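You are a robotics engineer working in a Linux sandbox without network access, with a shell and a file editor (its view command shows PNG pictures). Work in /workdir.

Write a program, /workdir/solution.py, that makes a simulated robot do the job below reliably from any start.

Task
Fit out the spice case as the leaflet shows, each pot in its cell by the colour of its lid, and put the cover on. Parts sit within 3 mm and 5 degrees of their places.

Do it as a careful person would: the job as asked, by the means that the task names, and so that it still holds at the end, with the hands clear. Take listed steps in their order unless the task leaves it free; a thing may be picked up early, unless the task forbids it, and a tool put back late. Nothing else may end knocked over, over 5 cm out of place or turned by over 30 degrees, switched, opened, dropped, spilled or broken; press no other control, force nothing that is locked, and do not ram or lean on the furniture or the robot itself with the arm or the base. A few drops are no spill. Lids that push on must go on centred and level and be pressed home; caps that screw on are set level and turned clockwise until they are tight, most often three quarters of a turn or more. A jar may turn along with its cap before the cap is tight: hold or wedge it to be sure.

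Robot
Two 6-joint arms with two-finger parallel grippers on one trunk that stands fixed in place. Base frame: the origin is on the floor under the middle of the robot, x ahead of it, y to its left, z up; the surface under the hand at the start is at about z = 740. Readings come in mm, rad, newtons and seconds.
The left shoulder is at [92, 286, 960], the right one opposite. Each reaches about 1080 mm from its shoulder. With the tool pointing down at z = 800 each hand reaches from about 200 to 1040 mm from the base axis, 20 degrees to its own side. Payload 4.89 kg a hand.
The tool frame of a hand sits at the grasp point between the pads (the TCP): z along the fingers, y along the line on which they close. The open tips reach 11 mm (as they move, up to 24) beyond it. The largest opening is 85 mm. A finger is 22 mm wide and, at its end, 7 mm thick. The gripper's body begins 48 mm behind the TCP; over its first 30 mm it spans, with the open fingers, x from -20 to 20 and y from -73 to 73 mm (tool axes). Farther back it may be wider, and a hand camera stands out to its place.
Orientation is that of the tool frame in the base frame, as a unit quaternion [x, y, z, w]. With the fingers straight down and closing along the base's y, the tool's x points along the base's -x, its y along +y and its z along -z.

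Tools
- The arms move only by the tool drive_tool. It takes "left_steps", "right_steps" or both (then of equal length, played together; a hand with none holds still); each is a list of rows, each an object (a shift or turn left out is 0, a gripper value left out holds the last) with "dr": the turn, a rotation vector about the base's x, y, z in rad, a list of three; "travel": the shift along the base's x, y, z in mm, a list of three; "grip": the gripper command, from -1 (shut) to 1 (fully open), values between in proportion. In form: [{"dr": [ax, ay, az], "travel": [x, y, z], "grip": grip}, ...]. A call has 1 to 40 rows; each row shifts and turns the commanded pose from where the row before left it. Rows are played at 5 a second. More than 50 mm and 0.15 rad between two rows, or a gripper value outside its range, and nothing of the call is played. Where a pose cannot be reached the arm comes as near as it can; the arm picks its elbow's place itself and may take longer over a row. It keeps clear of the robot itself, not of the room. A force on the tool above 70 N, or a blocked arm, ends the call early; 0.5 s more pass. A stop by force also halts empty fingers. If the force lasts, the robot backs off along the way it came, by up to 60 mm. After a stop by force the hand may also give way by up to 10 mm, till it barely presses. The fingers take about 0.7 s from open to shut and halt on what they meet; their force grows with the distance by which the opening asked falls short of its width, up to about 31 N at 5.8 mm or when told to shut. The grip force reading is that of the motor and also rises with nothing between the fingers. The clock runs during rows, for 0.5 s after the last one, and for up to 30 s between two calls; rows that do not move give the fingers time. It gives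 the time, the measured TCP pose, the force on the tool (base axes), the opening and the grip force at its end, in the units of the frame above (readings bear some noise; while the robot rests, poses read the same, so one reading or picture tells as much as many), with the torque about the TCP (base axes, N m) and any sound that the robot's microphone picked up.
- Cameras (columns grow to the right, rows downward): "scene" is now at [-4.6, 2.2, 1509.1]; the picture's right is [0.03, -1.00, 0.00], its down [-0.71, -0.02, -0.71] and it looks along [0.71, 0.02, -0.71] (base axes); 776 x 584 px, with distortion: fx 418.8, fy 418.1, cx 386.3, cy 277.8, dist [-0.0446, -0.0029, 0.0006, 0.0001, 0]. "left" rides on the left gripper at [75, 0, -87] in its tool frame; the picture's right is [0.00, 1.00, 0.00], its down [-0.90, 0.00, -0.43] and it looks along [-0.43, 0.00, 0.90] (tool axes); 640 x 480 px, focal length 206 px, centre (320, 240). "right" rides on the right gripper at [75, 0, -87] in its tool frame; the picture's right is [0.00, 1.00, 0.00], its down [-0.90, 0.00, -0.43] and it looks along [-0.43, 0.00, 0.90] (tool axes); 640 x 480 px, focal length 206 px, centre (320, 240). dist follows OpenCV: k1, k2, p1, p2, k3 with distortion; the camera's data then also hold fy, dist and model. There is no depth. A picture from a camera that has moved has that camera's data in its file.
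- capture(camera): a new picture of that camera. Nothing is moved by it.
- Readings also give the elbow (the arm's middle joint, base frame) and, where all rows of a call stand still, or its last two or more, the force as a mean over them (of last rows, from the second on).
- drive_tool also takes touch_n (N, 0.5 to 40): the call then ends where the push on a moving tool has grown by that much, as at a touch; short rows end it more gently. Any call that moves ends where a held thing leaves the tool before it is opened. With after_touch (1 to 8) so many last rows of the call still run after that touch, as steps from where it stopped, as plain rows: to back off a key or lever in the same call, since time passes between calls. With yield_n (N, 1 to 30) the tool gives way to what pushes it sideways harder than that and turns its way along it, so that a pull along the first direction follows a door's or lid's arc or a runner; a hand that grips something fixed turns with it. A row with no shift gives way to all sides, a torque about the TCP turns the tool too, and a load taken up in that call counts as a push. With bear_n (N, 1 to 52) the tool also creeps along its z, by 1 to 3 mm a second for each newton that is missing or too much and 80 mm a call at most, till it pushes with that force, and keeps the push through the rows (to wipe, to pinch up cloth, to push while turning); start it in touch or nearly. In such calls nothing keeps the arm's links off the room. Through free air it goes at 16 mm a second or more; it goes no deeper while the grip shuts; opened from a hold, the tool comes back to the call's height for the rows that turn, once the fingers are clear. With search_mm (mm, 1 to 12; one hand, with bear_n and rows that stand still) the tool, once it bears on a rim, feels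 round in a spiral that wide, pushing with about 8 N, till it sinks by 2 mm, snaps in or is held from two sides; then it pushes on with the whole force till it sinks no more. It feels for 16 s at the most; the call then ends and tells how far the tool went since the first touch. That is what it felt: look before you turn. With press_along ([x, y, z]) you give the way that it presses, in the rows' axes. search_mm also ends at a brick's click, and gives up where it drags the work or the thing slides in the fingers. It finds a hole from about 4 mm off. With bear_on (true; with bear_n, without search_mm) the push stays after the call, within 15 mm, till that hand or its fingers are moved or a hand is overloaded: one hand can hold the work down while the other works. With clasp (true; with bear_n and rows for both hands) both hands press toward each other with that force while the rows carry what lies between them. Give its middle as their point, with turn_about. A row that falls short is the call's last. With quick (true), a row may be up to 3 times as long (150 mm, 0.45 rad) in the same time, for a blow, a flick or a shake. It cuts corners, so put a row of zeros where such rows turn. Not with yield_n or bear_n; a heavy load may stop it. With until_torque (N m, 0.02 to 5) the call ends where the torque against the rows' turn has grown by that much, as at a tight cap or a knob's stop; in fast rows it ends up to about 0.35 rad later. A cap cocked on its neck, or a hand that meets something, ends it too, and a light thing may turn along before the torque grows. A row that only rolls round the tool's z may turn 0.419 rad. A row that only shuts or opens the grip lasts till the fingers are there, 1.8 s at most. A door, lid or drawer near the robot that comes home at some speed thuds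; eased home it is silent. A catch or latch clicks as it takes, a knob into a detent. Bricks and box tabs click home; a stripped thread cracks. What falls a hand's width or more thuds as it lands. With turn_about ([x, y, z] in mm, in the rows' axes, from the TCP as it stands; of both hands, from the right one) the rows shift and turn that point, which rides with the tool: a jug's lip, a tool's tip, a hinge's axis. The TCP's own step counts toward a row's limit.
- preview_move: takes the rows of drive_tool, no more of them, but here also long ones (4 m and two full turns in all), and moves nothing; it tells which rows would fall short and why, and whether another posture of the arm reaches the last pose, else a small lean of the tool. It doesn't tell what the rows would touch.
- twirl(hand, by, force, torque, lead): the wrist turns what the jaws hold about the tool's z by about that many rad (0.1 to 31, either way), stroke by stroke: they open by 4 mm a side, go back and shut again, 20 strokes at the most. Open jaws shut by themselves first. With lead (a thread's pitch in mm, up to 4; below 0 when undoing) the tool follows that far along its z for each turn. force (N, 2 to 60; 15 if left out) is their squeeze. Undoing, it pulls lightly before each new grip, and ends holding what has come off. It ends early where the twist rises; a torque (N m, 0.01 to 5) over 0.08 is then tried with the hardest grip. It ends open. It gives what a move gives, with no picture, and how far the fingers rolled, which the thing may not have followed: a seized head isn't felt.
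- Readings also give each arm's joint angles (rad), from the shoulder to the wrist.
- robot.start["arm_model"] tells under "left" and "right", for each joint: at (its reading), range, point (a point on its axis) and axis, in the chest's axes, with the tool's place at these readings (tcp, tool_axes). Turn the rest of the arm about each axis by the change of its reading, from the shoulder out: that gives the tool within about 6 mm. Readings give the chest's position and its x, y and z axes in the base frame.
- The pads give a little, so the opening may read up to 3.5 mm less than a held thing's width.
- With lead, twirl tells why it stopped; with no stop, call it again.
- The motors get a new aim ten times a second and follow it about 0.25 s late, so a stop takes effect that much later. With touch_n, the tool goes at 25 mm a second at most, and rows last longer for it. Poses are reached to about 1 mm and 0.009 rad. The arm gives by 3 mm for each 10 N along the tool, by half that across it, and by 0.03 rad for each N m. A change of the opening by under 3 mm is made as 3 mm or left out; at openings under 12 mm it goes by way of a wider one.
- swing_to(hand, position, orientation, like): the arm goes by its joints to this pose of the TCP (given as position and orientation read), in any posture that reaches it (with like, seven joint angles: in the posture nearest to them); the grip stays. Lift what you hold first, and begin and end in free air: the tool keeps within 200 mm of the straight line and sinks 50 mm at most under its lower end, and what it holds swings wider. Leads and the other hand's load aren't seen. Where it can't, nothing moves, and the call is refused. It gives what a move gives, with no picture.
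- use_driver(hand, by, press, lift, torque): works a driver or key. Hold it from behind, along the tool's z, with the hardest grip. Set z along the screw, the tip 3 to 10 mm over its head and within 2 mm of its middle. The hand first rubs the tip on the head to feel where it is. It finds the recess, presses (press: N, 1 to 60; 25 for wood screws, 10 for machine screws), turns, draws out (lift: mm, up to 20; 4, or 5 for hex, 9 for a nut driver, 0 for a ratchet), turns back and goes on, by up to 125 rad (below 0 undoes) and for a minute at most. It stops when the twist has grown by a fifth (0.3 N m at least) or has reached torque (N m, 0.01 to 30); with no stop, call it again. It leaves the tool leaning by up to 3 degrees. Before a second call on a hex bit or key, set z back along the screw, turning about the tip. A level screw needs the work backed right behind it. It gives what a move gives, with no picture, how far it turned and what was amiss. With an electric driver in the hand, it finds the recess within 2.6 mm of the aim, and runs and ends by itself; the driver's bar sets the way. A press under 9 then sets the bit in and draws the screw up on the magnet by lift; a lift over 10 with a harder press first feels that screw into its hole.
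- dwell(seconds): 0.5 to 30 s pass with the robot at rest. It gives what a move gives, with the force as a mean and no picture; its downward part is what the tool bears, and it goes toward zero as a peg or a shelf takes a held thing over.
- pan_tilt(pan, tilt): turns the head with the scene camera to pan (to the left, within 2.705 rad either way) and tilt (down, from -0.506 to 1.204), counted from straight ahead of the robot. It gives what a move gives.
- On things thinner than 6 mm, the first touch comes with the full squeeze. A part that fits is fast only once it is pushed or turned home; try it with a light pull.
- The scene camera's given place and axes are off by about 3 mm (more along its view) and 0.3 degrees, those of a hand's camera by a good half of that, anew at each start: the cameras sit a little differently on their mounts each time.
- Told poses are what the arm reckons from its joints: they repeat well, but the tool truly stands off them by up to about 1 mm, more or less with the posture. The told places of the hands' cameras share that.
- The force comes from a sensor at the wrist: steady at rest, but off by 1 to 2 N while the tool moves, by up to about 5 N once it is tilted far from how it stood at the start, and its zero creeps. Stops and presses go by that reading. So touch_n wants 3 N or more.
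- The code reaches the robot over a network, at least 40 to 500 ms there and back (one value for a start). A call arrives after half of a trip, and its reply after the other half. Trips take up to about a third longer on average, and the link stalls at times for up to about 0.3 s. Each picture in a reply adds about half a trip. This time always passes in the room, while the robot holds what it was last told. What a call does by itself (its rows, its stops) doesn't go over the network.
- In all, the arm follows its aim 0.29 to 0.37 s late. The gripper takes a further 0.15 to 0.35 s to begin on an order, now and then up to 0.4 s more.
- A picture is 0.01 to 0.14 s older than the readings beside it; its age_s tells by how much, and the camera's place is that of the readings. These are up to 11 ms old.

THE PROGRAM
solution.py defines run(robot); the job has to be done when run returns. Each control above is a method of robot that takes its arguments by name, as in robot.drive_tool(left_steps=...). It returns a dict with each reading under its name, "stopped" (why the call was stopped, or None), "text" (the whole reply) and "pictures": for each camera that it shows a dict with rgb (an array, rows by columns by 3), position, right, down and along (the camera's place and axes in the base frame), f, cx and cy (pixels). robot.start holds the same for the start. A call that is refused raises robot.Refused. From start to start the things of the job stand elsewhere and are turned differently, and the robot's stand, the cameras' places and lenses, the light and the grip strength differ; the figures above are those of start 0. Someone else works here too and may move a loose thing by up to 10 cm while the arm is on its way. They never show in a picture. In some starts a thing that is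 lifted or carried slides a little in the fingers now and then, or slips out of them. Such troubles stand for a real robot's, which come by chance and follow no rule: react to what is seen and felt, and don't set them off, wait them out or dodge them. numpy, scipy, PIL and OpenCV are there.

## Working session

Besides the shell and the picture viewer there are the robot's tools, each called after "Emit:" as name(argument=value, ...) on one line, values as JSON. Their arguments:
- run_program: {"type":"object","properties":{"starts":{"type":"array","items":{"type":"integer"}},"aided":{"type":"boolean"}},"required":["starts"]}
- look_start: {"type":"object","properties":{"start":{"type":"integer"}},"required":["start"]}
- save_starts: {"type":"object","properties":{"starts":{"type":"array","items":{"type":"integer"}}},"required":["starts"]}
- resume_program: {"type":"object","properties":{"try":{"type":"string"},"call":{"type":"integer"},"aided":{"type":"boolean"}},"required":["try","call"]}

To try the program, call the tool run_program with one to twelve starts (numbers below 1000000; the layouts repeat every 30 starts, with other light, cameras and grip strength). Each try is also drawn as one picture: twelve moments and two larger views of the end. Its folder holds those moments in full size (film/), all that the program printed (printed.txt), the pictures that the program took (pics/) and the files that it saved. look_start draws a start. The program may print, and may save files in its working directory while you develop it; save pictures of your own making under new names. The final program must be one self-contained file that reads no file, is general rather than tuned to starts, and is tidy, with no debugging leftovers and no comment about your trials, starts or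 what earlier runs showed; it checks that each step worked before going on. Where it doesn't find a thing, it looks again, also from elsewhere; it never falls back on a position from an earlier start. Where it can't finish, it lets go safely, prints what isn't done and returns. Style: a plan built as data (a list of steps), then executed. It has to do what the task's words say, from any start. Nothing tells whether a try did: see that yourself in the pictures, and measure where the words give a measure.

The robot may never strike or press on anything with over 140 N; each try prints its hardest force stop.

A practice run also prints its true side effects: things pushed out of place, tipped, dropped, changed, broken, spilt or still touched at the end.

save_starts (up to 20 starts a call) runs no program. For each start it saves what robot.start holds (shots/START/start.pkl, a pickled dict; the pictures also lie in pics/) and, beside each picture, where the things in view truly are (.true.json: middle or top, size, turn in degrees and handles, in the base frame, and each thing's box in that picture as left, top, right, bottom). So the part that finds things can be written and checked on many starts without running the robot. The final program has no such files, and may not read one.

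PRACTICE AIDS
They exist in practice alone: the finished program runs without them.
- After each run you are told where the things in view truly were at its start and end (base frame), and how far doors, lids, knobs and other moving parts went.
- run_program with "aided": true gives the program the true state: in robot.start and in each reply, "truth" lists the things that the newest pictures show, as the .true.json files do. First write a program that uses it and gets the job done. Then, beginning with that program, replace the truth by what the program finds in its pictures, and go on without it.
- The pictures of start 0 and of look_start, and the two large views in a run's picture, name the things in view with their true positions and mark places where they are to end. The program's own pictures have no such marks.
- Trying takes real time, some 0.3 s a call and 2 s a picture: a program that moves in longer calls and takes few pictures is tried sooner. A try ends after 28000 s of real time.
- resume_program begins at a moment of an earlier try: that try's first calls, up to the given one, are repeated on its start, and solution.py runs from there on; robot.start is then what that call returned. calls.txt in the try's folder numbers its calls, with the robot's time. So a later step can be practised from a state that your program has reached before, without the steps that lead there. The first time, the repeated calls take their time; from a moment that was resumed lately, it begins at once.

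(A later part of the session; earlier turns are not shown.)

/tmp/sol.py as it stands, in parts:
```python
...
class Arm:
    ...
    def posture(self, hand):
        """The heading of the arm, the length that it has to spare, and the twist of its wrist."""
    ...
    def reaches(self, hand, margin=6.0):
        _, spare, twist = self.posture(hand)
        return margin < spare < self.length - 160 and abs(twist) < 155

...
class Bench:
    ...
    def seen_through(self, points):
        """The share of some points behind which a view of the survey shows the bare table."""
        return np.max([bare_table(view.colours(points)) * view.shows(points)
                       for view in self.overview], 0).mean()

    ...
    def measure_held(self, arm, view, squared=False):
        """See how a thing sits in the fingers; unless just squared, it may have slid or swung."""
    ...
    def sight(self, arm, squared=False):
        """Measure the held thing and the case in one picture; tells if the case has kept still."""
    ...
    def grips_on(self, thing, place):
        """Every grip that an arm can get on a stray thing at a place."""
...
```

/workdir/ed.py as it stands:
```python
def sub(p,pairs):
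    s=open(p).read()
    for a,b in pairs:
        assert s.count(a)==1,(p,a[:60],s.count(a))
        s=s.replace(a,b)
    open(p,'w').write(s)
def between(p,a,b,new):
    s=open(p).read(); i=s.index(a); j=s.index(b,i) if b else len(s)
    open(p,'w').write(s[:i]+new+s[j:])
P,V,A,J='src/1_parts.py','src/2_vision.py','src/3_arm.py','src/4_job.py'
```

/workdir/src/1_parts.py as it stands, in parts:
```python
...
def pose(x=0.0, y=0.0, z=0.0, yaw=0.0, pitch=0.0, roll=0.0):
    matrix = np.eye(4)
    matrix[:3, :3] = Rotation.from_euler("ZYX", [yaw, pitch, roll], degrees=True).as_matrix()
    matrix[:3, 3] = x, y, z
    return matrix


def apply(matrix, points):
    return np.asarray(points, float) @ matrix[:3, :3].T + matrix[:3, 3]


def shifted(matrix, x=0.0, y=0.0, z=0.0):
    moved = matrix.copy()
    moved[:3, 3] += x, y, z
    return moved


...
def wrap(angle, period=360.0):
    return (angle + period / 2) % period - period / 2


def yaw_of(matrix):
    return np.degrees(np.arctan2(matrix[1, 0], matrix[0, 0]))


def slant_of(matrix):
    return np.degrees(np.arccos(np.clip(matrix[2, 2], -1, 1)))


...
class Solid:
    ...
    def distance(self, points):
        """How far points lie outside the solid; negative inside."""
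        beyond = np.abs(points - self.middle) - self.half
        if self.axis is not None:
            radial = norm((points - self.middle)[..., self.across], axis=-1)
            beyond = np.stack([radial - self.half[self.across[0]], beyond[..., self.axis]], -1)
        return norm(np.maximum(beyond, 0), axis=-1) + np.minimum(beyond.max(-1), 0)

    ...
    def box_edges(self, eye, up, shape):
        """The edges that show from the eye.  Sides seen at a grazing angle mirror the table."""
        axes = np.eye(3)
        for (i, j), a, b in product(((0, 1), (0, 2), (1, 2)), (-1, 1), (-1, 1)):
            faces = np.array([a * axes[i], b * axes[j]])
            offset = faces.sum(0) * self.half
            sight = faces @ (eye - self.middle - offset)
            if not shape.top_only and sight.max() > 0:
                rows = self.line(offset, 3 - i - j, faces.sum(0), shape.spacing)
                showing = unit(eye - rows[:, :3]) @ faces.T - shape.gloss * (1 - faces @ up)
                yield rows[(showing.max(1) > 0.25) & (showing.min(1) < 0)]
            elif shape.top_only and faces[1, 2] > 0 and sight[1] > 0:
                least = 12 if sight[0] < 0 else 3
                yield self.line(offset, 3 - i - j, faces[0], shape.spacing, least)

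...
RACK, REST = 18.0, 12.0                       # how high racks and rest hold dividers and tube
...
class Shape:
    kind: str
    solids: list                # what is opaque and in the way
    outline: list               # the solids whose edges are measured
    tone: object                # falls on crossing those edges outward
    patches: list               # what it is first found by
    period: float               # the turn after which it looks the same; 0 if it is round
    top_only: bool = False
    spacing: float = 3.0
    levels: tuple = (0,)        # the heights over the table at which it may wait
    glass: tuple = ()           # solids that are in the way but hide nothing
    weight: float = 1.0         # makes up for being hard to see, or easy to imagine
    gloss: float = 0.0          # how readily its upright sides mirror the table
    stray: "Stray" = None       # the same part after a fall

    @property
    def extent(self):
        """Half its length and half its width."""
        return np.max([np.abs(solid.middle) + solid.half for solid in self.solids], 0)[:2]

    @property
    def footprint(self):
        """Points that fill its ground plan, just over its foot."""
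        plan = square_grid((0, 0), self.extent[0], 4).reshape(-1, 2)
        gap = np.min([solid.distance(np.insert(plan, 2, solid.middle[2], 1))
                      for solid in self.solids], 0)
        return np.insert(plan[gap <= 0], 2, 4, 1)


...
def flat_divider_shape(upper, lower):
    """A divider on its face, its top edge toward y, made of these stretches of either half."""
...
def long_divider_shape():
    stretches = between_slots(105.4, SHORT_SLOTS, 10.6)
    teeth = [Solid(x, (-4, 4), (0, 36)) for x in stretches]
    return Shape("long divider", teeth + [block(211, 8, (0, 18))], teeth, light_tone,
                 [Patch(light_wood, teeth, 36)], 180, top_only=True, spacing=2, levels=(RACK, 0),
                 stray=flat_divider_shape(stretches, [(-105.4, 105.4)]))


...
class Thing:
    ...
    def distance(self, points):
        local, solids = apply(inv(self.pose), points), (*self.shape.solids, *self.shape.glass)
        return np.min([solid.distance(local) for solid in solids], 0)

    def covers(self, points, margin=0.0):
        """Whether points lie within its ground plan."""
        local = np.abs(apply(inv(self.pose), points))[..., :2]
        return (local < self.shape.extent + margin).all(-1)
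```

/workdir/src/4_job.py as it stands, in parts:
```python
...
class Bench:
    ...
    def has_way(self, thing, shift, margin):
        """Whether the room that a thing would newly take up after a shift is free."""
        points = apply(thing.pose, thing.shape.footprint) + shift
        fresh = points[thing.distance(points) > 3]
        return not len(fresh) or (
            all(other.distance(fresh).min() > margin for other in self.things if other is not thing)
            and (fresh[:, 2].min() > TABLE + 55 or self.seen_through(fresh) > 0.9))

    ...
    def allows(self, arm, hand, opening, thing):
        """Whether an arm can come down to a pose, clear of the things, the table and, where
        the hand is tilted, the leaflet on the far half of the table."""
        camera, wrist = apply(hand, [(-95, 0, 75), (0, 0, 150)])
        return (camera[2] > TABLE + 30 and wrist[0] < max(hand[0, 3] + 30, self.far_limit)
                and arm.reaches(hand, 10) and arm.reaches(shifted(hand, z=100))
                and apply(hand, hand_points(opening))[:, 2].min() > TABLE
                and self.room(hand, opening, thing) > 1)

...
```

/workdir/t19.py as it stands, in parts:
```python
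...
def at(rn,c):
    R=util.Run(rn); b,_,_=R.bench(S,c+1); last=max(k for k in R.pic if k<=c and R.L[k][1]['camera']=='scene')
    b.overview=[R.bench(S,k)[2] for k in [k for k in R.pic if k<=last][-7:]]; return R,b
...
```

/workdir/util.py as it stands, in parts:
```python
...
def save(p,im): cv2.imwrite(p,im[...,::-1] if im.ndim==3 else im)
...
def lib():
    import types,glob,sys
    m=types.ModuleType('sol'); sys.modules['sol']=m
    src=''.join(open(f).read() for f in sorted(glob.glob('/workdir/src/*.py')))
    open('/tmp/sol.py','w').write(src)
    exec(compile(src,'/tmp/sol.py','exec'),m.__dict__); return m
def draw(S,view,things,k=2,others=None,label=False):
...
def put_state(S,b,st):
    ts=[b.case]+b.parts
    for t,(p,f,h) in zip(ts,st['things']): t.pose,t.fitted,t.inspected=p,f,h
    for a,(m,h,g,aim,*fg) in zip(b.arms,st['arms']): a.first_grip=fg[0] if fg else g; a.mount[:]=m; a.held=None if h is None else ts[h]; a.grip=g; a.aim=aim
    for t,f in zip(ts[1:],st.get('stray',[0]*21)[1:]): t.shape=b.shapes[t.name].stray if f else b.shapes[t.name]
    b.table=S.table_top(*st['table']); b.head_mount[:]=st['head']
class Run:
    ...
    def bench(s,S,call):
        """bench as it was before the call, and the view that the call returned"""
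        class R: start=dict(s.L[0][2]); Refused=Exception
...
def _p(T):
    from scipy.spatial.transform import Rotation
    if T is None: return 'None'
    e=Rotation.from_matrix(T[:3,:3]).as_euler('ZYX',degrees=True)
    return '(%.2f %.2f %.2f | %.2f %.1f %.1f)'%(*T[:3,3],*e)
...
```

```bash
cd /workdir && python3 sum.py 26 | grep -v '^   \.\.$' | cut -c1-200
```

```text
== 026_start30
c70 long divider  L
  c81 TEXT test drop at (754.55 138.08 835.17 | 28.38 -0.1 0.2)  
  c Trouble with the long divider: test drop.  
  c84 TRUTH long divider [725. 224. 758.] -132.0 tilt 180  
c97 long divider  R(tilt 0,90)
  c115 STRAYS long divider [728. 222.] 0.31 (724.79 224.47 775.45 | -131.80 -0.0 -176.3) [0.31, 0.31, 0.3, 0.27]  
   .. L(tilt 0,-90) relay gap0.1
  c130 TRUTH long divider [ 787. -140.  744.] -180.0 tilt 90  
  c134 STRAYS long divider [ 788. -145.] 0.69 (787.91 -121.59 743.22 | -179.78 0.2 -89.7) [0.68, 0.67, 0.46, 0.46]  
   .. L
  c141 TEXT ['stopped in row 9 (left hand): the held thing left the tool; the commanded pose is now the measured one']  
  c Trouble with the long divider: the long divider slipped out of the fingers.  
  c144 TRUTH long divider [ 783. -136.  744.] -172.0 tilt 90  
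   .. c157 case[0.5 -3.0|0.1 s0.96]
  c163 STRAYS long divider [ 787. -140.] 0.67 (781.47 -117.97 743.14 | -172.04 0.3 -89.7) [0.67, 0.66, 0.45, 0.45]  
  c163 FALLEN long divider (783.97 -135.80 740.00 | -172.04 0.0 0.0) None  
c163 long divider  L
  c170 TEXT hand over  
c216 long divider  L
  c228 TEXT test drop at (836.66 304.12 836.74 | 82.13 0.1 -0.4)  
  c Trouble with the long divider: test drop.  
  c231 TRUTH long divider [971. 292. 744.] -106.0 tilt 90  
  c250 STRAYS long divider [837. 304.] 0.52 (988.91 287.37 743.28 | 73.73 -0.0 -89.1) [0.5, 0.36, 0.34, 0.19]  
  c256 STRAYS long divider [972. 292.] 0.56 (988.87 287.37 743.28 | 73.82 -0.1 -89.8) [0.55, 0.51, 0.51, 0.36]  
  c256 FALLEN long divider (971.58 292.38 740.00 | 73.82 0.0 0.0) None  
c256 long divider 
  c Trouble with the long divider: the long divider lies where the fingers cannot get at it.  
  c278 STRAYS long divider [972. 292.] 0.55 (988.67 287.44 743.82 | 73.74 0.0 -89.5) [0.54, 0.51, 0.51, 0.36]  
  c278 FALLEN long divider (971.40 292.48 740.00 | 73.74 0.0 0.0) None  
c278 long divider 
  c Trouble with the long divider: the long divider lies where the fingers cannot get at it.  
  c300 STRAYS long divider [971. 292.] 0.56 (988.75 287.28 743.51 | 73.80 -0.1 -89.8) [0.55, 0.52, 0.51, 0.36]  
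  c300 FALLEN long divider (971.46 292.30 740.00 | 73.80 0.0 0.0) None  
c300 long divider 
  c Trouble with the long divider: the long divider lies where the fingers cannot get at it.  
  c322 STRAYS long divider [971. 292.] 0.55 (989.34 287.36 742.49 | 73.81 -0.1 -89.3) [0.53, 0.52, 0.52, 0.36]  
  c322 FALLEN long divider (972.05 292.38 740.00 | 73.81 0.0 0.0) None  
  c SKIPPED long divider  
  c Not done: long divider, short divider, short divider, short divider, red pot, orange pot, yellow pot, green pot, teal pot, blue pot, purple pot, pink pot, brown pot, black pot, grey pot, white pot
  c323 END real 803 cpu 193 seated 2 [c323 p113 t859] END
== 026_start31
c65 long divider  L gap2.1 gap0.3 seat[-0.6 0.1 0.9|0.1 0.0 s0.90]
c115 long divider  L
  c126 TEXT test drop at (726.77 141.71 835.81 | -85.38 0.0 -0.2)  
  c Trouble with the long divider: test drop.  
c171 short divider  R gap4.9
  c200 TRUTH short divider [ 691. -101.  849.] 4.0 tilt 0  
  c205 TRUTH short divider [ 691. -100.  805.] 4.0 tilt 1  
   .. gap4.1 gap-0.1 seat[-0.0 0.1 0.4|0.4 -0.0 s1.00]
c254 short divider  R
  c265 TEXT test drop at (631.05 -241.95 835.89 | -8.72 -0.1 0.2)  
  c Trouble with the short divider: test drop.  
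  c268 TRUTH short divider [ 621. -319.  744.] 19.0 tilt 90  
  c287 STRAYS short divider [ 631. -242.] 0.38 (630.02 -334.83 744.72 | 19.23 -0.7 -93.1) [0.38, 0.38, 0.38, 0.26]  
  c293 STRAYS short divider [ 624. -318.] 0.43 (629.93 -334.87 744.99 | 19.25 -0.4 -92.5) [0.43, 0.42, 0.28, 0.26]  
  c293 FALLEN short divider (624.01 -317.89 740.00 | 19.25 0.0 0.0) None  
c293 short divider 
  c Trouble with the short divider: the cover cannot be moved out of the way.  
  c315 STRAYS short divider [ 624. -318.] 0.44 (630.00 -334.63 744.89 | 19.15 -0.6 -92.1) [0.44, 0.44, 0.28, 0.26]  
  c315 FALLEN short divider (624.11 -317.64 740.00 | 19.15 0.0 0.0) None  
c315 short divider 
  c Trouble with the short divider: the cover cannot be moved out of the way.  
  c337 STRAYS short divider [ 624. -318.] 0.44 (629.86 -334.86 745.37 | 19.24 -0.4 -92.4) [0.43, 0.43, 0.29, 0.27]  
  c337 FALLEN short divider (623.94 -317.88 740.00 | 19.24 0.0 0.0) None  
c337 short divider 
  c Trouble with the short divider: the cover cannot be moved out of the way.  
  c359 STRAYS short divider [ 624. -318.] 0.43 (629.78 -334.80 745.53 | 19.16 -0.6 -92.3) [0.43, 0.43, 0.29, 0.26]  
  c359 FALLEN short divider (623.89 -317.81 740.00 | 19.16 0.0 0.0) None  
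  c SKIPPED short divider  
  c Not done: short divider, red pot, orange pot, yellow pot, green pot, teal pot, blue pot, purple pot, pink pot, brown pot, black pot, grey pot, white pot, tube, cover  
  c360 END real 776 cpu 137 seated 5 [c360 p120 t801] END
== 026_start32
c35 long divider  L
  c46 TEXT test drop at (621.97 188.94 836.26 | -71.70 0.0 -0.2)  
  c Trouble with the long divider: test drop.  
  c49 TRUTH long divider [664. 191. 757.] -66.0 tilt 28  
  c68 STRAYS long divider [622. 189.] 0.38 (655.94 187.73 741.45 | -66.10 0.2 -27.8) [0.38, 0.28, 0.18, 0.18]  
  c68 FALLEN long divider (666.86 192.50 755.52 | -66.10 0.2 62.2) None  
c116 long divider  L
  c127 TEXT test drop at (645.56 200.66 835.95 | -72.75 -0.3 0.2)  
  c Trouble with the long divider: test drop.  
  c130 TRUTH long divider [737. 207. 772.] -71.0 tilt 90  
  c149 STRAYS long divider [646. 201.] 0.49 (719.07 200.17 772.94 | -71.65 0.2 -90.5) [0.49, 0.48, 0.48, 0.27]  
  c155 STRAYS long divider [736. 206.] 0.45 (719.66 200.50 771.49 | -71.71 0.0 -86.1) [0.45, 0.44, 0.27, 0.27]  
  c155 FALLEN long divider (736.97 206.22 768.74 | -71.71 0.0 3.9) None  
c155 long divider 
  c165 STRAYS long divider [737. 206.] 0.45 (719.41 200.52 771.06 | -71.65 -0.2 -86.2) [0.44, 0.44, 0.28, 0.28]  
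   .. L(tilt -35,-10) relay
  c173 TRUTH long divider [742. 208. 772.] -72.0 tilt 90  
   .. gap-0.2
  c184 STRAYS long divider [737. 206.] 0.57 (724.03 201.75 771.71 | -72.57 -0.0 -89.0) [0.56, 0.53, 0.39, 0.39]  
   .. R
  c191 TEXT hand over  
c232 long divider  L
  c259 TRUTH long divider [656. -32. 785.] -21.0 tilt 0  
   .. catch3+
  c262 TRUTH long divider [655. -31. 849.] -21.0 tilt 0  
   .. c262 held[0.0 0.1 -4.2|-0.1 -0.2] gap0.2 seat[-0.3 0.2 0.4|0.3 0.0 s0.97]
c371 red pot  R
  c379 TRUTH paprika pot [ 682. -181.  864.] 160.0 tilt 0  
   .. c379 held[-0.5 0.2 -4.6|-0.0 0.5] gap0.3 seat[-0.2 0.8 1.6|-0.1 0.1 s0.66]
c426 green pot  L
  c434 TEXT test drop at (536.10 -104.14 835.75 | -62.93 0.5 0.1)  
  c Trouble with the green pot: test drop.  
  c437 TRUTH cardamom pot [547. -28. 817.] -139.0 tilt 0  
  c456 STRAYS green pot [ 536. -104.] 0.46 (548.35 -27.49 784.13 | -165.62 2.0 0.0) [0.23, 0.19, 0.18, 0.16]  
  c462 STRAYS green pot [527. -33.] 0.55 (551.89 -28.06 783.73 | 177.47 5.5 0.1) [0.55, 0.54, 0.38, 0.3]  
  c462 FALLEN green pot (527.86 -26.95 814.58 | 176.51 -84.5 1.0) None  
c462 green pot 
  c solution.py:2036: UserWarning: Gimbal lock detected. Setting third angle to zero since it is not possible to uniquely determine all angles.  
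  c   gen=show(*a,**k); next(gen)  
   .. L(tilt -90,0) relay c471 held[-6.1 0.3 1.1|-0.0 6.3] gap0.4 R gap0.2 seat[-0.7 -0.5 1.2|-0.0 -0.1 s0.69]
c533 purple pot  R
  c539 TEXT ['stopped in row 6 (right hand): the held thing left the tool; the commanded pose is now the measured one']  
  c Trouble with the purple pot: the purple pot slipped out of the fingers.  
c642 white pot  R gap2.1 c656 held[7.9 0.5 -1.3|-0.0 -7.2] seat[-0.2 0.2 3.7|-0.1 0.0 s0.89]
c659 tube  L
  c670 TEXT test drop at (444.11 -30.82 835.85 | -93.16 0.2 -0.1)  
  c Trouble with the tube: test drop.  
c709 cover  R
  c717 TEXT test drop at (604.35 -150.71 835.89 | -30.49 0.2 0.2)  
  c Trouble with the cover: test drop.  
  c739 STRAYS cover [ 604. -151.]  []  
  c739 cover None []  
c739 cover 
  c Trouble with the cover: no cover is in sight.  
  c761 STRAYS cover [ 604. -151.]  []  
  c761 cover None []  
c761 cover 
  c Trouble with the cover: no cover is in sight.  
  c783 STRAYS cover [ 604. -151.]  []  
  c783 cover None []  
c783 cover 
  c Trouble with the cover: no cover is in sight.  
  c805 STRAYS cover [ 604. -151.]  []  
  c805 cover None []  
  c SKIPPED cover  
  c The case is fitted out and covered.  
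  c806 END real 1901 cpu 522 seated 19 [c806 p237 t1890] EN
== 026_start33
c35 long divider  L relay
  c46 TEXT test drop at (700.71 76.78 835.92 | 0.57 -0.1 0.1)  
  c Trouble with the long divider: test drop.  
  c49 TRUTH long divider [715. 100. 824.] -157.0 tilt 0  
  c68 STRAYS long divider [701.  77.] 0.40 (714.78 100.96 806.49 | -156.88 0.2 -1.4) [0.31, 0.11]  
  c74 STRAYS blue pot [689.  78.] 0.25 (686.42 99.07 744.68 | -82.39 22.6 -0.1) [0.24, 0.23, 0.13, 0.12]  
  c74 FALLEN long divider (716.48 96.85 824.39 | -156.88 0.2 88.6) None  
  c74 FALLEN blue pot (690.73 67.30 767.09 | -82.11 -67.4 -0.3) None  
c240 short divider  R
  c251 TEXT ['heard: thud']  
  c251 TEXT test drop at (720.02 -249.55 835.34 | -30.74 0.3 0.2)  
  c Trouble with the short divider: test drop.  
  c254 TRUTH short divider [ 672. -318.  744.] -54.0 tilt 90  
  c273 STRAYS blue pot [691.  67.] 0.66 (690.19 76.16 738.54 | 104.35 1.9 -0.0) [0.65, 0.65, 0.53, 0.46]  
  c280 STRAYS short divider [ 720. -250.] 0.57 (688.00 -308.71 742.88 | 125.87 -0.4 -89.7) [0.55, 0.54, 0.52, 0.44]  
  c286 STRAYS short divider [ 673. -319.] 0.52 (688.60 -309.35 743.35 | 125.99 0.1 -90.2) [0.52, 0.52, 0.36, 0.36]  
  c286 FALLEN short divider (674.03 -319.93 740.00 | 125.99 0.0 0.0) None  
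c286 short divider  R
  c292 TEXT hand over  
   .. relay gap0.7 L(tilt -15,0) c319 held[-3.7 0.3 0.3|-0.2 -0.2] catch2+
  c332 TRUTH short divider [ 792. -197.  853.] -10.0 tilt 1  
   .. catch2+ catch2+ catch2+ catch2+ gap-0.3 seat[-0.6 -0.2 0.7|0.4 0.0 s1.00]
c538 purple pot  R(tilt -5,0)
  c545 TEXT test drop at (795.37 -168.93 835.83 | 35.31 -0.1 0.1)  
  c Trouble with the purple pot: test drop.  
  c548 TRUTH sumac pot [ 746. -106.  799.] -109.0 tilt 61  
  c567 STRAYS purple pot [ 795. -169.] 0.64 (776.40 -111.32 783.86 | 169.84 62.2 -0.7) [0.61, 0.61, 0.59, 0.55]  
  c573 STRAYS purple pot [ 738. -105.] 0.71 (774.17 -110.00 781.21 | 173.12 58.2 1.3) [0.71, 0.61]  
  c573 FALLEN purple pot (735.43 -104.57 780.78 | 171.59 -31.8 0.8) None  
c573 purple pot  L(tilt -70,0) relay c582 held[5.9 0.4 -0.4|0.0 -6.0] gap1.1 R gap0.4 seat[0.2 0.2 1.9|-0.1 0.0 s0.83]
c705 tube  L
  c716 TEXT test drop at (586.76 -136.98 836.06 | -91.62 0.4 -0.4)  
  c Trouble with the tube: test drop.  
c732 tube  L
  c Trouble with the tube: the fingers met something on their way.  
  c765 STRAYS tube [ 593. -139.] 0.37 (593.42 -140.30 752.32 | 91.37 -1.0 -0.0) [0.37, 0.37, 0.37, 0.37]  
c765 tube  L
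  c Trouble with the tube: the tube is not where it was.  
  c794 STRAYS tube [ 593. -140.] 0.36 (593.35 -140.50 752.11 | 91.35 -1.1 0.1) [0.36, 0.36, 0.36, 0.36]  
c794 tube  L
  c Trouble with the tube: the fingers met something on their way.  
  c827 STRAYS tube [ 593. -139.] 0.32 (593.15 -140.38 752.27 | 91.33 -1.2 0.1) [0.32, 0.32, 0.32, 0.32]  
  c SKIPPED tube  
c827 cover  R
  c833 TEXT test drop at (836.56 -458.47 835.63 | -42.45 0.0 0.4)  
  c Trouble with the cover: test drop.  
c849 cover  R c857 held[-3.1 0.2 0.5|0.0 -0.3] gap0.1 seat[-0.1 -0.9 -0.3|-0.1 -0.0 s0.89]
  c The case is fitted out and covered.  
  c867 END real 1539 cpu 174 seated 19 [c867 p240 t1801] EN
== 026_start34
c35 long divider  L(tilt -5,0)
  c45 TEXT test drop at (832.03 103.66 836.04 | -81.48 0.1 -0.0)  
  c Trouble with the long divider: test drop.  
c166 short divider  R
  c177 TEXT test drop at (647.65 -397.34 836.52 | -122.10 0.4 -0.0)  
  c Trouble with the short divider: test drop.  
  c180 TRUTH short divider [ 612. -453.  786.] -108.0 tilt 0  
  c199 STRAYS short divider [ 620. -490.] 0.13 (632.52 -431.61 757.95 | 71.67 0.7 -30.1) []  
  c205 STRAYS short divider [ 621. -428.]  []  
  c212 STRAYS short divider [880. 123.] 0.13 (885.73 114.72 736.10 | 98.15 -0.3 -23.7) [0.12, 0.12, 0.1]  
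  c219 STRAYS short divider [ 648. -397.]  []  
  c225 STRAYS short divider [ 620. -458.] 0.16 (608.44 -432.10 745.29 | -107.16 -4.1 -10.9) []  
  c232 STRAYS short divider [880. 123.] 0.16 (888.82 116.84 738.57 | 98.28 -0.3 -30.2) [0.13, 0.11, 0.1]  
c232 short divider 
  c Trouble with the short divider: the short divider is not where it was.  
  c258 STRAYS short divider [896. 136.] 0.16 (888.30 119.88 738.89 | 98.34 -0.4 -30.5) [0.13]  
  c265 STRAYS short divider [ 611. -540.]  []  
  c272 STRAYS short divider [879. 131.] 0.13 (887.67 122.05 738.62 | 98.16 0.1 -29.5) [0.11, 0.11]  
c272 short divider 
  c Trouble with the short divider: the short divider is not where it was.  
  c298 STRAYS short divider [896. 130.] 0.13 (853.01 85.33 732.99 | 98.43 0.7 -15.6) [0.12, 0.12]  
  c304 STRAYS short divider [844.  84.] 0.11 (871.26 114.43 769.01 | -81.72 -0.0 -155.4) [0.1]  
  c311 STRAYS short divider [ 615. -522.]  []  
  c318 STRAYS short divider [885.  84.] 0.17 (888.11 118.87 736.96 | 97.93 -3.0 -29.6) [0.13, 0.13, 0.11, 0.11]  
c318 short divider 
  c Trouble with the short divider: the short divider is not where it was.  
  c344 STRAYS short divider [903.  85.] 0.15 (891.03 109.58 739.60 | 98.15 0.2 -32.7) [0.14, 0.12, 0.12, 0.11]  
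  c350 STRAYS short divider [879. 131.] 0.12 (889.03 123.68 738.60 | 97.92 -2.8 -32.8) [0.12, 0.11]  
  c SKIPPED short divider  
  c Not done: short divider, short divider, short divider, red pot, orange pot, yellow pot, green pot, teal pot, blue pot, purple pot, pink pot, brown pot, black pot, grey pot, white pot, tube, cover 
  c351 END real 1019 cpu 292 seated 3 [c351 p137 t1045] EN
== 026_start35
c63 long divider  L(tilt 5,-4) relay
  c73 TEXT test drop at (957.98 188.58 835.75 | 90.33 0.2 -4.0)  
  c Trouble with the long divider: test drop.  
  c76 TRUTH long divider [966. 189. 779.] -89.0 tilt 38  
  c95 STRAYS long divider [958. 189.] 0.31 (954.55 188.87 770.81 | -89.74 -0.4 -120.1) [0.19, 0.18, 0.16, 0.11]  
  c95 FALLEN long divider (968.12 188.84 758.33 | -89.74 -0.4 -30.1) None  
c95 long divider 
  c Trouble with the long divider: the long divider lies where the fingers cannot get at it.  
  c117 STRAYS long divider [968. 189.] 0.53 (954.90 188.45 771.57 | -89.58 -0.1 -133.8) [0.52, 0.34, 0.21, 0.19]  
  c117 FALLEN long divider (965.12 188.50 756.22 | -89.58 -0.1 -43.8) None  
c117 long divider 
  c127 STRAYS long divider [965. 189.] 0.21 (972.48 188.86 738.58 | 90.50 -0.1 -26.7) [0.14, 0.12, 0.11, 0.1]  
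   .. L(tilt 0,90)
  c135 TRUTH long divider [970. 189. 775.] -90.0 tilt 72  
  c139 STRAYS long divider [960. 190.] 0.61 (953.53 188.81 768.94 | -90.11 -0.2 -68.8) [0.61, 0.6, 0.35, 0.35]  
  c Trouble with the long divider: the long divider cannot be moved out of the way.  
  c161 STRAYS long divider [972. 189.] 0.59 (953.81 188.95 768.73 | -90.12 -0.2 -68.1) [0.58, 0.56, 0.35, 0.35]  
  c161 FALLEN long divider (972.01 188.92 771.73 | -90.12 -0.2 21.9) None  
c161 long divider 
  c171 STRAYS long divider [972. 189.] 0.56 (953.65 188.92 768.97 | -90.09 0.0 -68.8) [0.56, 0.56, 0.34, 0.34]  
  c Trouble with the long divider: the long divider cannot be moved out of the way.  
  c193 STRAYS long divider [972. 189.] 0.59 (953.43 188.93 769.31 | -90.14 -0.0 -69.9) [0.59, 0.59, 0.34, 0.34]  
  c193 FALLEN long divider (971.71 188.89 771.74 | -90.14 -0.0 20.1) None  
  c SKIPPED long divider  
  c Not done: long divider, long divider, short divider, short divider, short divider, red pot, orange pot, yellow pot, green pot, teal pot, blue pot, purple pot, pink pot, brown pot, black pot, grey 
  c194 END real 633 cpu 212 seated 1 [c194 p82 t582] END 
```

```bash
cd /workdir && rm -f /tmp/m.png; cat > t37.py <<'E'
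import util,sys,numpy as np,cv2
S=util.lib(); ims=[]
for a in sys.argv[1:]:
    r,c=a.rsplit(':',1); R=util.Run(r); c=max(k for k in R.pic if k<=int(c)); b,arm,v=R.bench(S,c)
    k=c
    while k+1<len(R.L)-1 and k<c+1: k+=1
    util.put_state(S,b,R.L[k][3]); im=util.draw(S,v,b.things,k=1); cv2.putText(im,'%s:%d'%(r,c),(5,470),0,0.6,(255,255,0),1); ims.append(cv2.resize(im,(640,480)))
while len(ims)%3 and len(ims)>3: ims.append(ims[0]*0)
util.save('/tmp/m.png',np.vstack([np.hstack(ims[i:i+3]) for i in range(0,len(ims),3)]))
E
python3 t37.py 26:30:254 26:31:291 26:32:737 26:33:763 26:34:223 26:35:159
```

```text
(no output)
```

View /tmp/m.png

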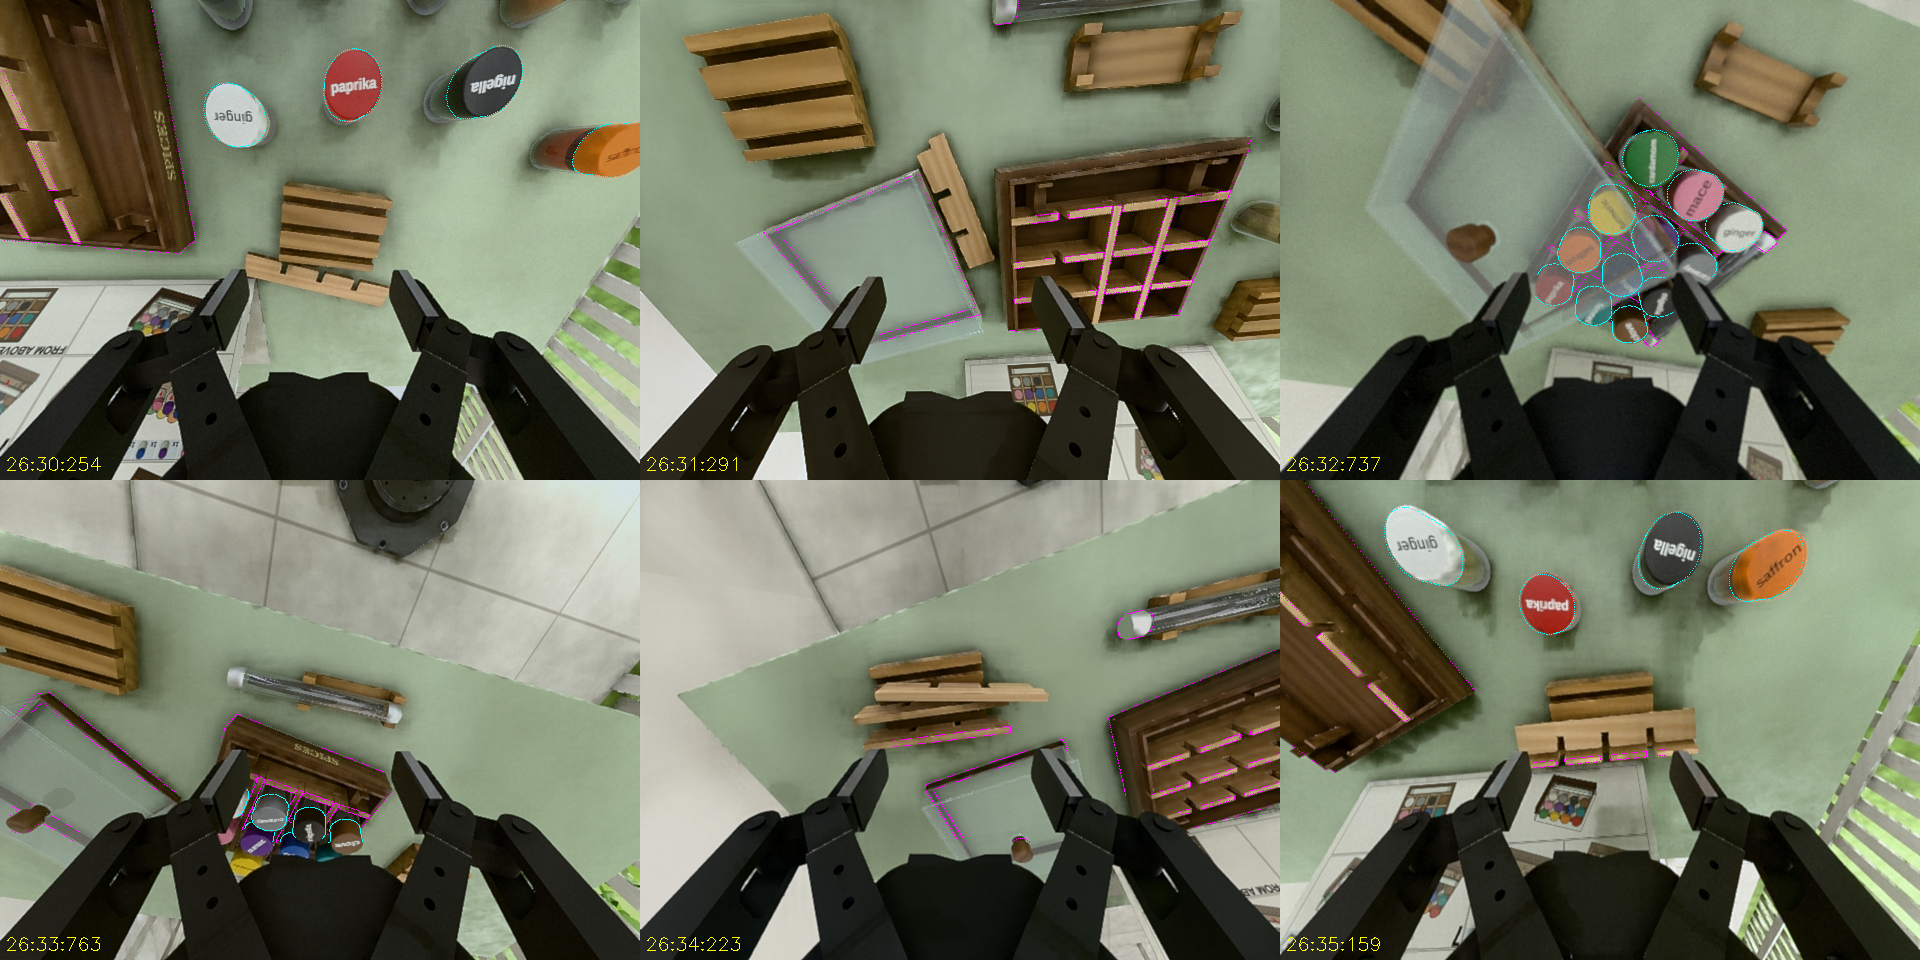

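```bash
cd /workdir && cat > /tmp/e.py <<'E'
from ed import *
sub(P,[
("                least = 12 if sight[0] < 0 else 3\n","                if i == 0 and sight[0] > 0:   # an end that shows stands out by its lower edge\n                    offset[2] -= shape.ends[a > 0]\n                least = 12 if sight[0] < 0 else 3\n"),
("    stray: \"Stray\" = None ","    ends: tuple = (36, 36)      # how far the two ends of a board reach down\n    stray: \"Stray\" = None "),
("top_only=True, spacing=2, levels=(RACK, 0),\n                 stray=flat_divider_shape([(-81","top_only=True, spacing=2, levels=(RACK, 0), ends=(18, 36),\n                 stray=flat_divider_shape([(-81"),
])
E
PYTHONPATH=. python3 /tmp/e.py; cat t19.py | head -30; cat > t38.py <<'E'
import util,sys,glob,re,numpy as np
S=util.lib()
for n in ('26:33','25:36','24:13'):
    R=util.Run(n); txt=open(R.dir+'/printed.txt').read()
    for m in re.finditer(r'\[c(\d+) .*held change (\(.*?\))',txt):
        c=int(m[1]); b,arm,v=R.bench(S,c)
        if 'short' not in arm.held.name: continue
        b.measure_held(arm,v); old=R.L[c+1][3]['arms'][b.arms.index(arm)][2]
        print(n,c,'tilt %.0f'%S.slant_of(arm.hand),'old',(np.linalg.inv(arm.first_grip)@old)[:3,3],'new',(np.linalg.inv(arm.first_grip)@arm.grip)[:3,3])
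E
python3 t38.py | awk 'NR%3==1'
```

```text
import util,sys,numpy as np,time
from util import _p
S=util.lib()
def at(rn,c):
    R=util.Run(rn); b,_,_=R.bench(S,c+1); last=max(k for k in R.pic if k<=c and R.L[k][1]['camera']=='scene')
    b.overview=[R.bench(S,k)[2] for k in [k for k in R.pic if k<=last][-7:]]; return R,b
if __name__=='__main__':
  for a in sys.argv[1:]:
    rn,c=a.rsplit(':',1); R,b=at(rn,int(c))
    for p in b.parts:
        if p.is_stray and p.pose is not None:
            t=time.time(); c=b.plan_rescue(p); print(a,p.name,_p(p.pose))
            if c: print('    ',c.arm.side,_p(c.pick),'%.1f'%c.cost,c.lying,_p(c.spot),'%.1fs'%(time.time()-t))
            else: h=b.hindrance(p); print('    hindrance',h and (h.name,_p(h.pose)))
            for arm,hand,shift in b.shoves(p): print('    shove',arm.side,_p(hand),shift,any(b.grips_on(p,S.shifted(p.pose,*0.7*shift))))
            print('    %.1fs'%(time.time()-t))
26:33 198 tilt 1 old [-0.09 -0.16  0.01] new [-0.09 -0.16  0.01]
26:33 230 tilt 1 old [-0.02 -0.05  0.04] new [-0.02 -0.05  0.04]
26:33 324 tilt 15 old [0.06 0.03 0.25] new [ 3.41  0.07 -0.03]
26:33 346 tilt 15 old [-0.06  0.02  1.78] new [3.58 0.05 0.24]
26:33 365 tilt 15 old [ 0.27 -0.13  0.32] new [ 3.4  -0.12  0.07]
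26:33 390 tilt 13 old [ 0.69 -0.02  2.43] new [2.65 0.03 0.29]
25:36 351 tilt 10 old [ 0.18 -0.07  0.33] new [ 2.36 -0.08  0.24]
25:36 379 tilt 10 old [ 0.19 -0.11  0.15] new [ 2.52 -0.13  0.28]
25:36 399 tilt 10 old [ 0.5  -0.21  0.34] new [ 2.63 -0.23  0.14]
25:36 436 tilt 5 old [-0.69  0.01  0.08] new [-0.23  0.01  0.08]
25:36 471 tilt 0 old [ 0.09 -0.05  0.07] new [ 0.09 -0.05  0.07]
24:13 186 tilt 0 old [0.38 0.11 0.01] new [0.38 0.11 0.01]
24:13 216 tilt 0 old [ 0.   -0.3   0.03] new [ 0.   -0.3   0.03]
```

```bash
cd /workdir && cat > t39.py <<'E'
import sys,time,numpy as np
from t19 import at,S,_p
from itertools import product
for a in sys.argv[1:]:
    rn,c=a.rsplit(':',1); R,b=at(rn,int(c))
    for p in b.parts:
        if p.is_stray and p.pose is not None:
            print(a,p.name,_p(p.pose),'far',b.far_limit)
            yaw=S.yaw_of(p.pose)
            for turn in range(0,360,45):
                out=[]
                for L in (25,45,70,110,160):
                    sh=S.pose(yaw=yaw+turn)[:3,0]*L
                    pts=S.apply(p.pose,p.shape.footprint)+sh; fr=pts[p.distance(pts)>3]
                    out.append('%d:%.0f/%.2f/%d'%(L,min(o.distance(fr).min() for o in b.things if o is not p),b.seen_through(fr),any(b.grips_on(p,S.shifted(p.pose,*0.7*sh)))))
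                print('  ',round(S.wrap(yaw+turn)),*out)
E
python3 t39.py 26:30:256 26:31:293 26:35:161
```

```text
26:30:256 long divider (971.58 292.38 740.00 | 73.82 0.0 0.0) far 953.5162353515625
   74 25:121/0.78/0 45:121/0.87/0 70:174/0.92/0 110:204/1.00/0 160:204/1.00/0
   119 25:90/0.64/1 45:104/0.56/1 70:106/0.49/1 110:102/0.61/1 160:80/0.79/1
   164 25:73/0.58/1 45:73/0.48/1 70:68/0.43/1 110:30/0.42/1 160:-3/1.00/1
   -151 25:54/0.62/1 45:40/0.56/1 70:26/0.42/1 110:3/0.52/1 160:-3/0.56/1
   -106 25:47/0.73/0 45:27/0.84/0 70:2/0.92/0 110:-3/0.75/0 160:-3/0.53/0
   -61 25:57/0.74/0 45:51/0.83/0 70:54/0.71/0 110:74/0.50/0 160:102/0.32/0
   -16 25:80/0.79/0 45:84/0.88/0 70:100/0.85/0 110:131/0.81/0 160:175/0.73/0
   29 25:97/0.82/0 45:111/1.00/0 70:131/1.00/0 110:168/1.00/0 160:216/1.00/0
26:31:293 short divider (624.01 -317.89 740.00 | 19.25 0.0 0.0) far 869.41064453125
   19 25:3/0.80/0 45:-3/0.83/0 70:-4/0.80/0 110:-4/0.71/0 160:-4/0.79/0
   64 25:-4/0.56/0 45:-4/0.41/0 70:-4/0.14/0 110:-4/0.00/0 160:-4/0.00/0
   109 25:-4/0.66/0 45:-4/0.48/0 70:-4/0.34/1 110:-4/0.39/1 160:-4/0.36/1
   154 25:-4/0.76/1 45:-4/0.82/1 70:-4/0.73/1 110:-4/0.82/1 160:-4/0.96/1
   -161 25:6/0.80/1 45:6/0.88/1 70:6/0.95/1 110:27/0.99/1 160:21/0.96/1
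   -116 25:-5/0.52/1 45:-5/0.75/1 70:-5/0.86/1 110:-5/0.55/1 160:-5/0.46/1
   -71 25:-5/0.56/0 45:-5/0.84/0 70:-5/0.91/0 110:-5/0.80/0 160:-5/0.78/0
   -26 25:-5/0.38/0 45:-5/0.65/0 70:-5/0.95/0 110:-5/0.92/0 160:-5/0.86/0
26:35:161 long divider (972.01 188.92 771.73 | -90.12 -0.2 21.9) far 1019.5057373046875
   -90 25:6/0.67/0 45:6/0.80/1 70:6/0.90/1 110:13/1.00/1 160:1/1.00/1
   -45 25:-4/0.12/1 45:-4/0.16/1 70:5/0.20/1 110:33/0.01/0 160:68/0.07/0
   0 25:-4/0.03/1 45:0/0.24/1 70:25/0.38/0 110:65/0.34/1 160:115/0.38/0
   45 25:-4/0.19/1 45:-4/0.27/1 70:5/0.51/1 110:34/0.70/1 160:70/0.79/1
   90 25:6/0.77/0 45:6/0.86/1 70:6/0.92/1 110:16/1.00/1 160:14/1.00/1
   135 25:23/0.41/1 45:37/0.42/1 70:50/0.54/1 110:22/0.88/1 160:-7/0.93/1
   180 25:30/0.26/1 45:50/0.53/1 70:29/0.76/1 110:-11/0.95/1 160:-12/0.88/1
   -135 25:25/0.41/1 45:25/0.40/1 70:5/0.54/1 110:-3/0.75/1 160:-14/0.74/1
```

```bash
cd /workdir && cat > /tmp/e.py <<'E'
from ed import *
sub(J,[
("and arm.reaches(hand, 10) and arm.reaches(shifted(hand, z=100))","and arm.reaches(hand) and arm.reaches(shifted(hand, z=30), 2)"),
("        fresh = points[thing.distance(points) > 3]\n","        fresh = points[~thing.covers(points, (8, 3))]\n"),
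])
E
PYTHONPATH=. python3 /tmp/e.py; python3 t39.py 26:30:256 26:31:293 26:35:161 | grep -E "^26|^ +(74|-106|-161|90|-90) "; python3 - <<'E'
from t19 import *
R,b=at('26:30',256); a=b.arms[0]
for x in (940,960,980): print(x,[round(a.posture(S.pose(x,250,z))[1]) for z in (760,790,860)])
E
```

```text
26:30:256 long divider (971.58 292.38 740.00 | 73.82 0.0 0.0) far 953.5162353515625
   74 25:121/0.78/1 45:121/0.87/1 70:174/0.92/1 110:204/1.00/1 160:204/1.00/0
   -106 25:47/0.73/1 45:27/0.84/1 70:2/0.92/1 110:-3/0.75/1 160:-3/0.53/1
26:31:293 short divider (624.01 -317.89 740.00 | 19.25 0.0 0.0) far 869.41064453125
   -161 25:6/0.80/1 45:6/0.88/1 70:6/0.95/1 110:27/0.99/1 160:21/0.96/1
26:35:161 long divider (972.01 188.92 771.73 | -90.12 -0.2 21.9) far 1019.5057373046875
   -90 25:6/0.67/0 45:6/0.80/1 70:6/0.90/1 110:13/1.00/1 160:1/1.00/1
   90 25:6/0.77/0 45:6/0.86/1 70:6/0.92/1 110:16/1.00/1 160:14/1.00/1
940 [30, 28, 18]
960 [10, 8, -1]
980 [-10, -12, -21]
```

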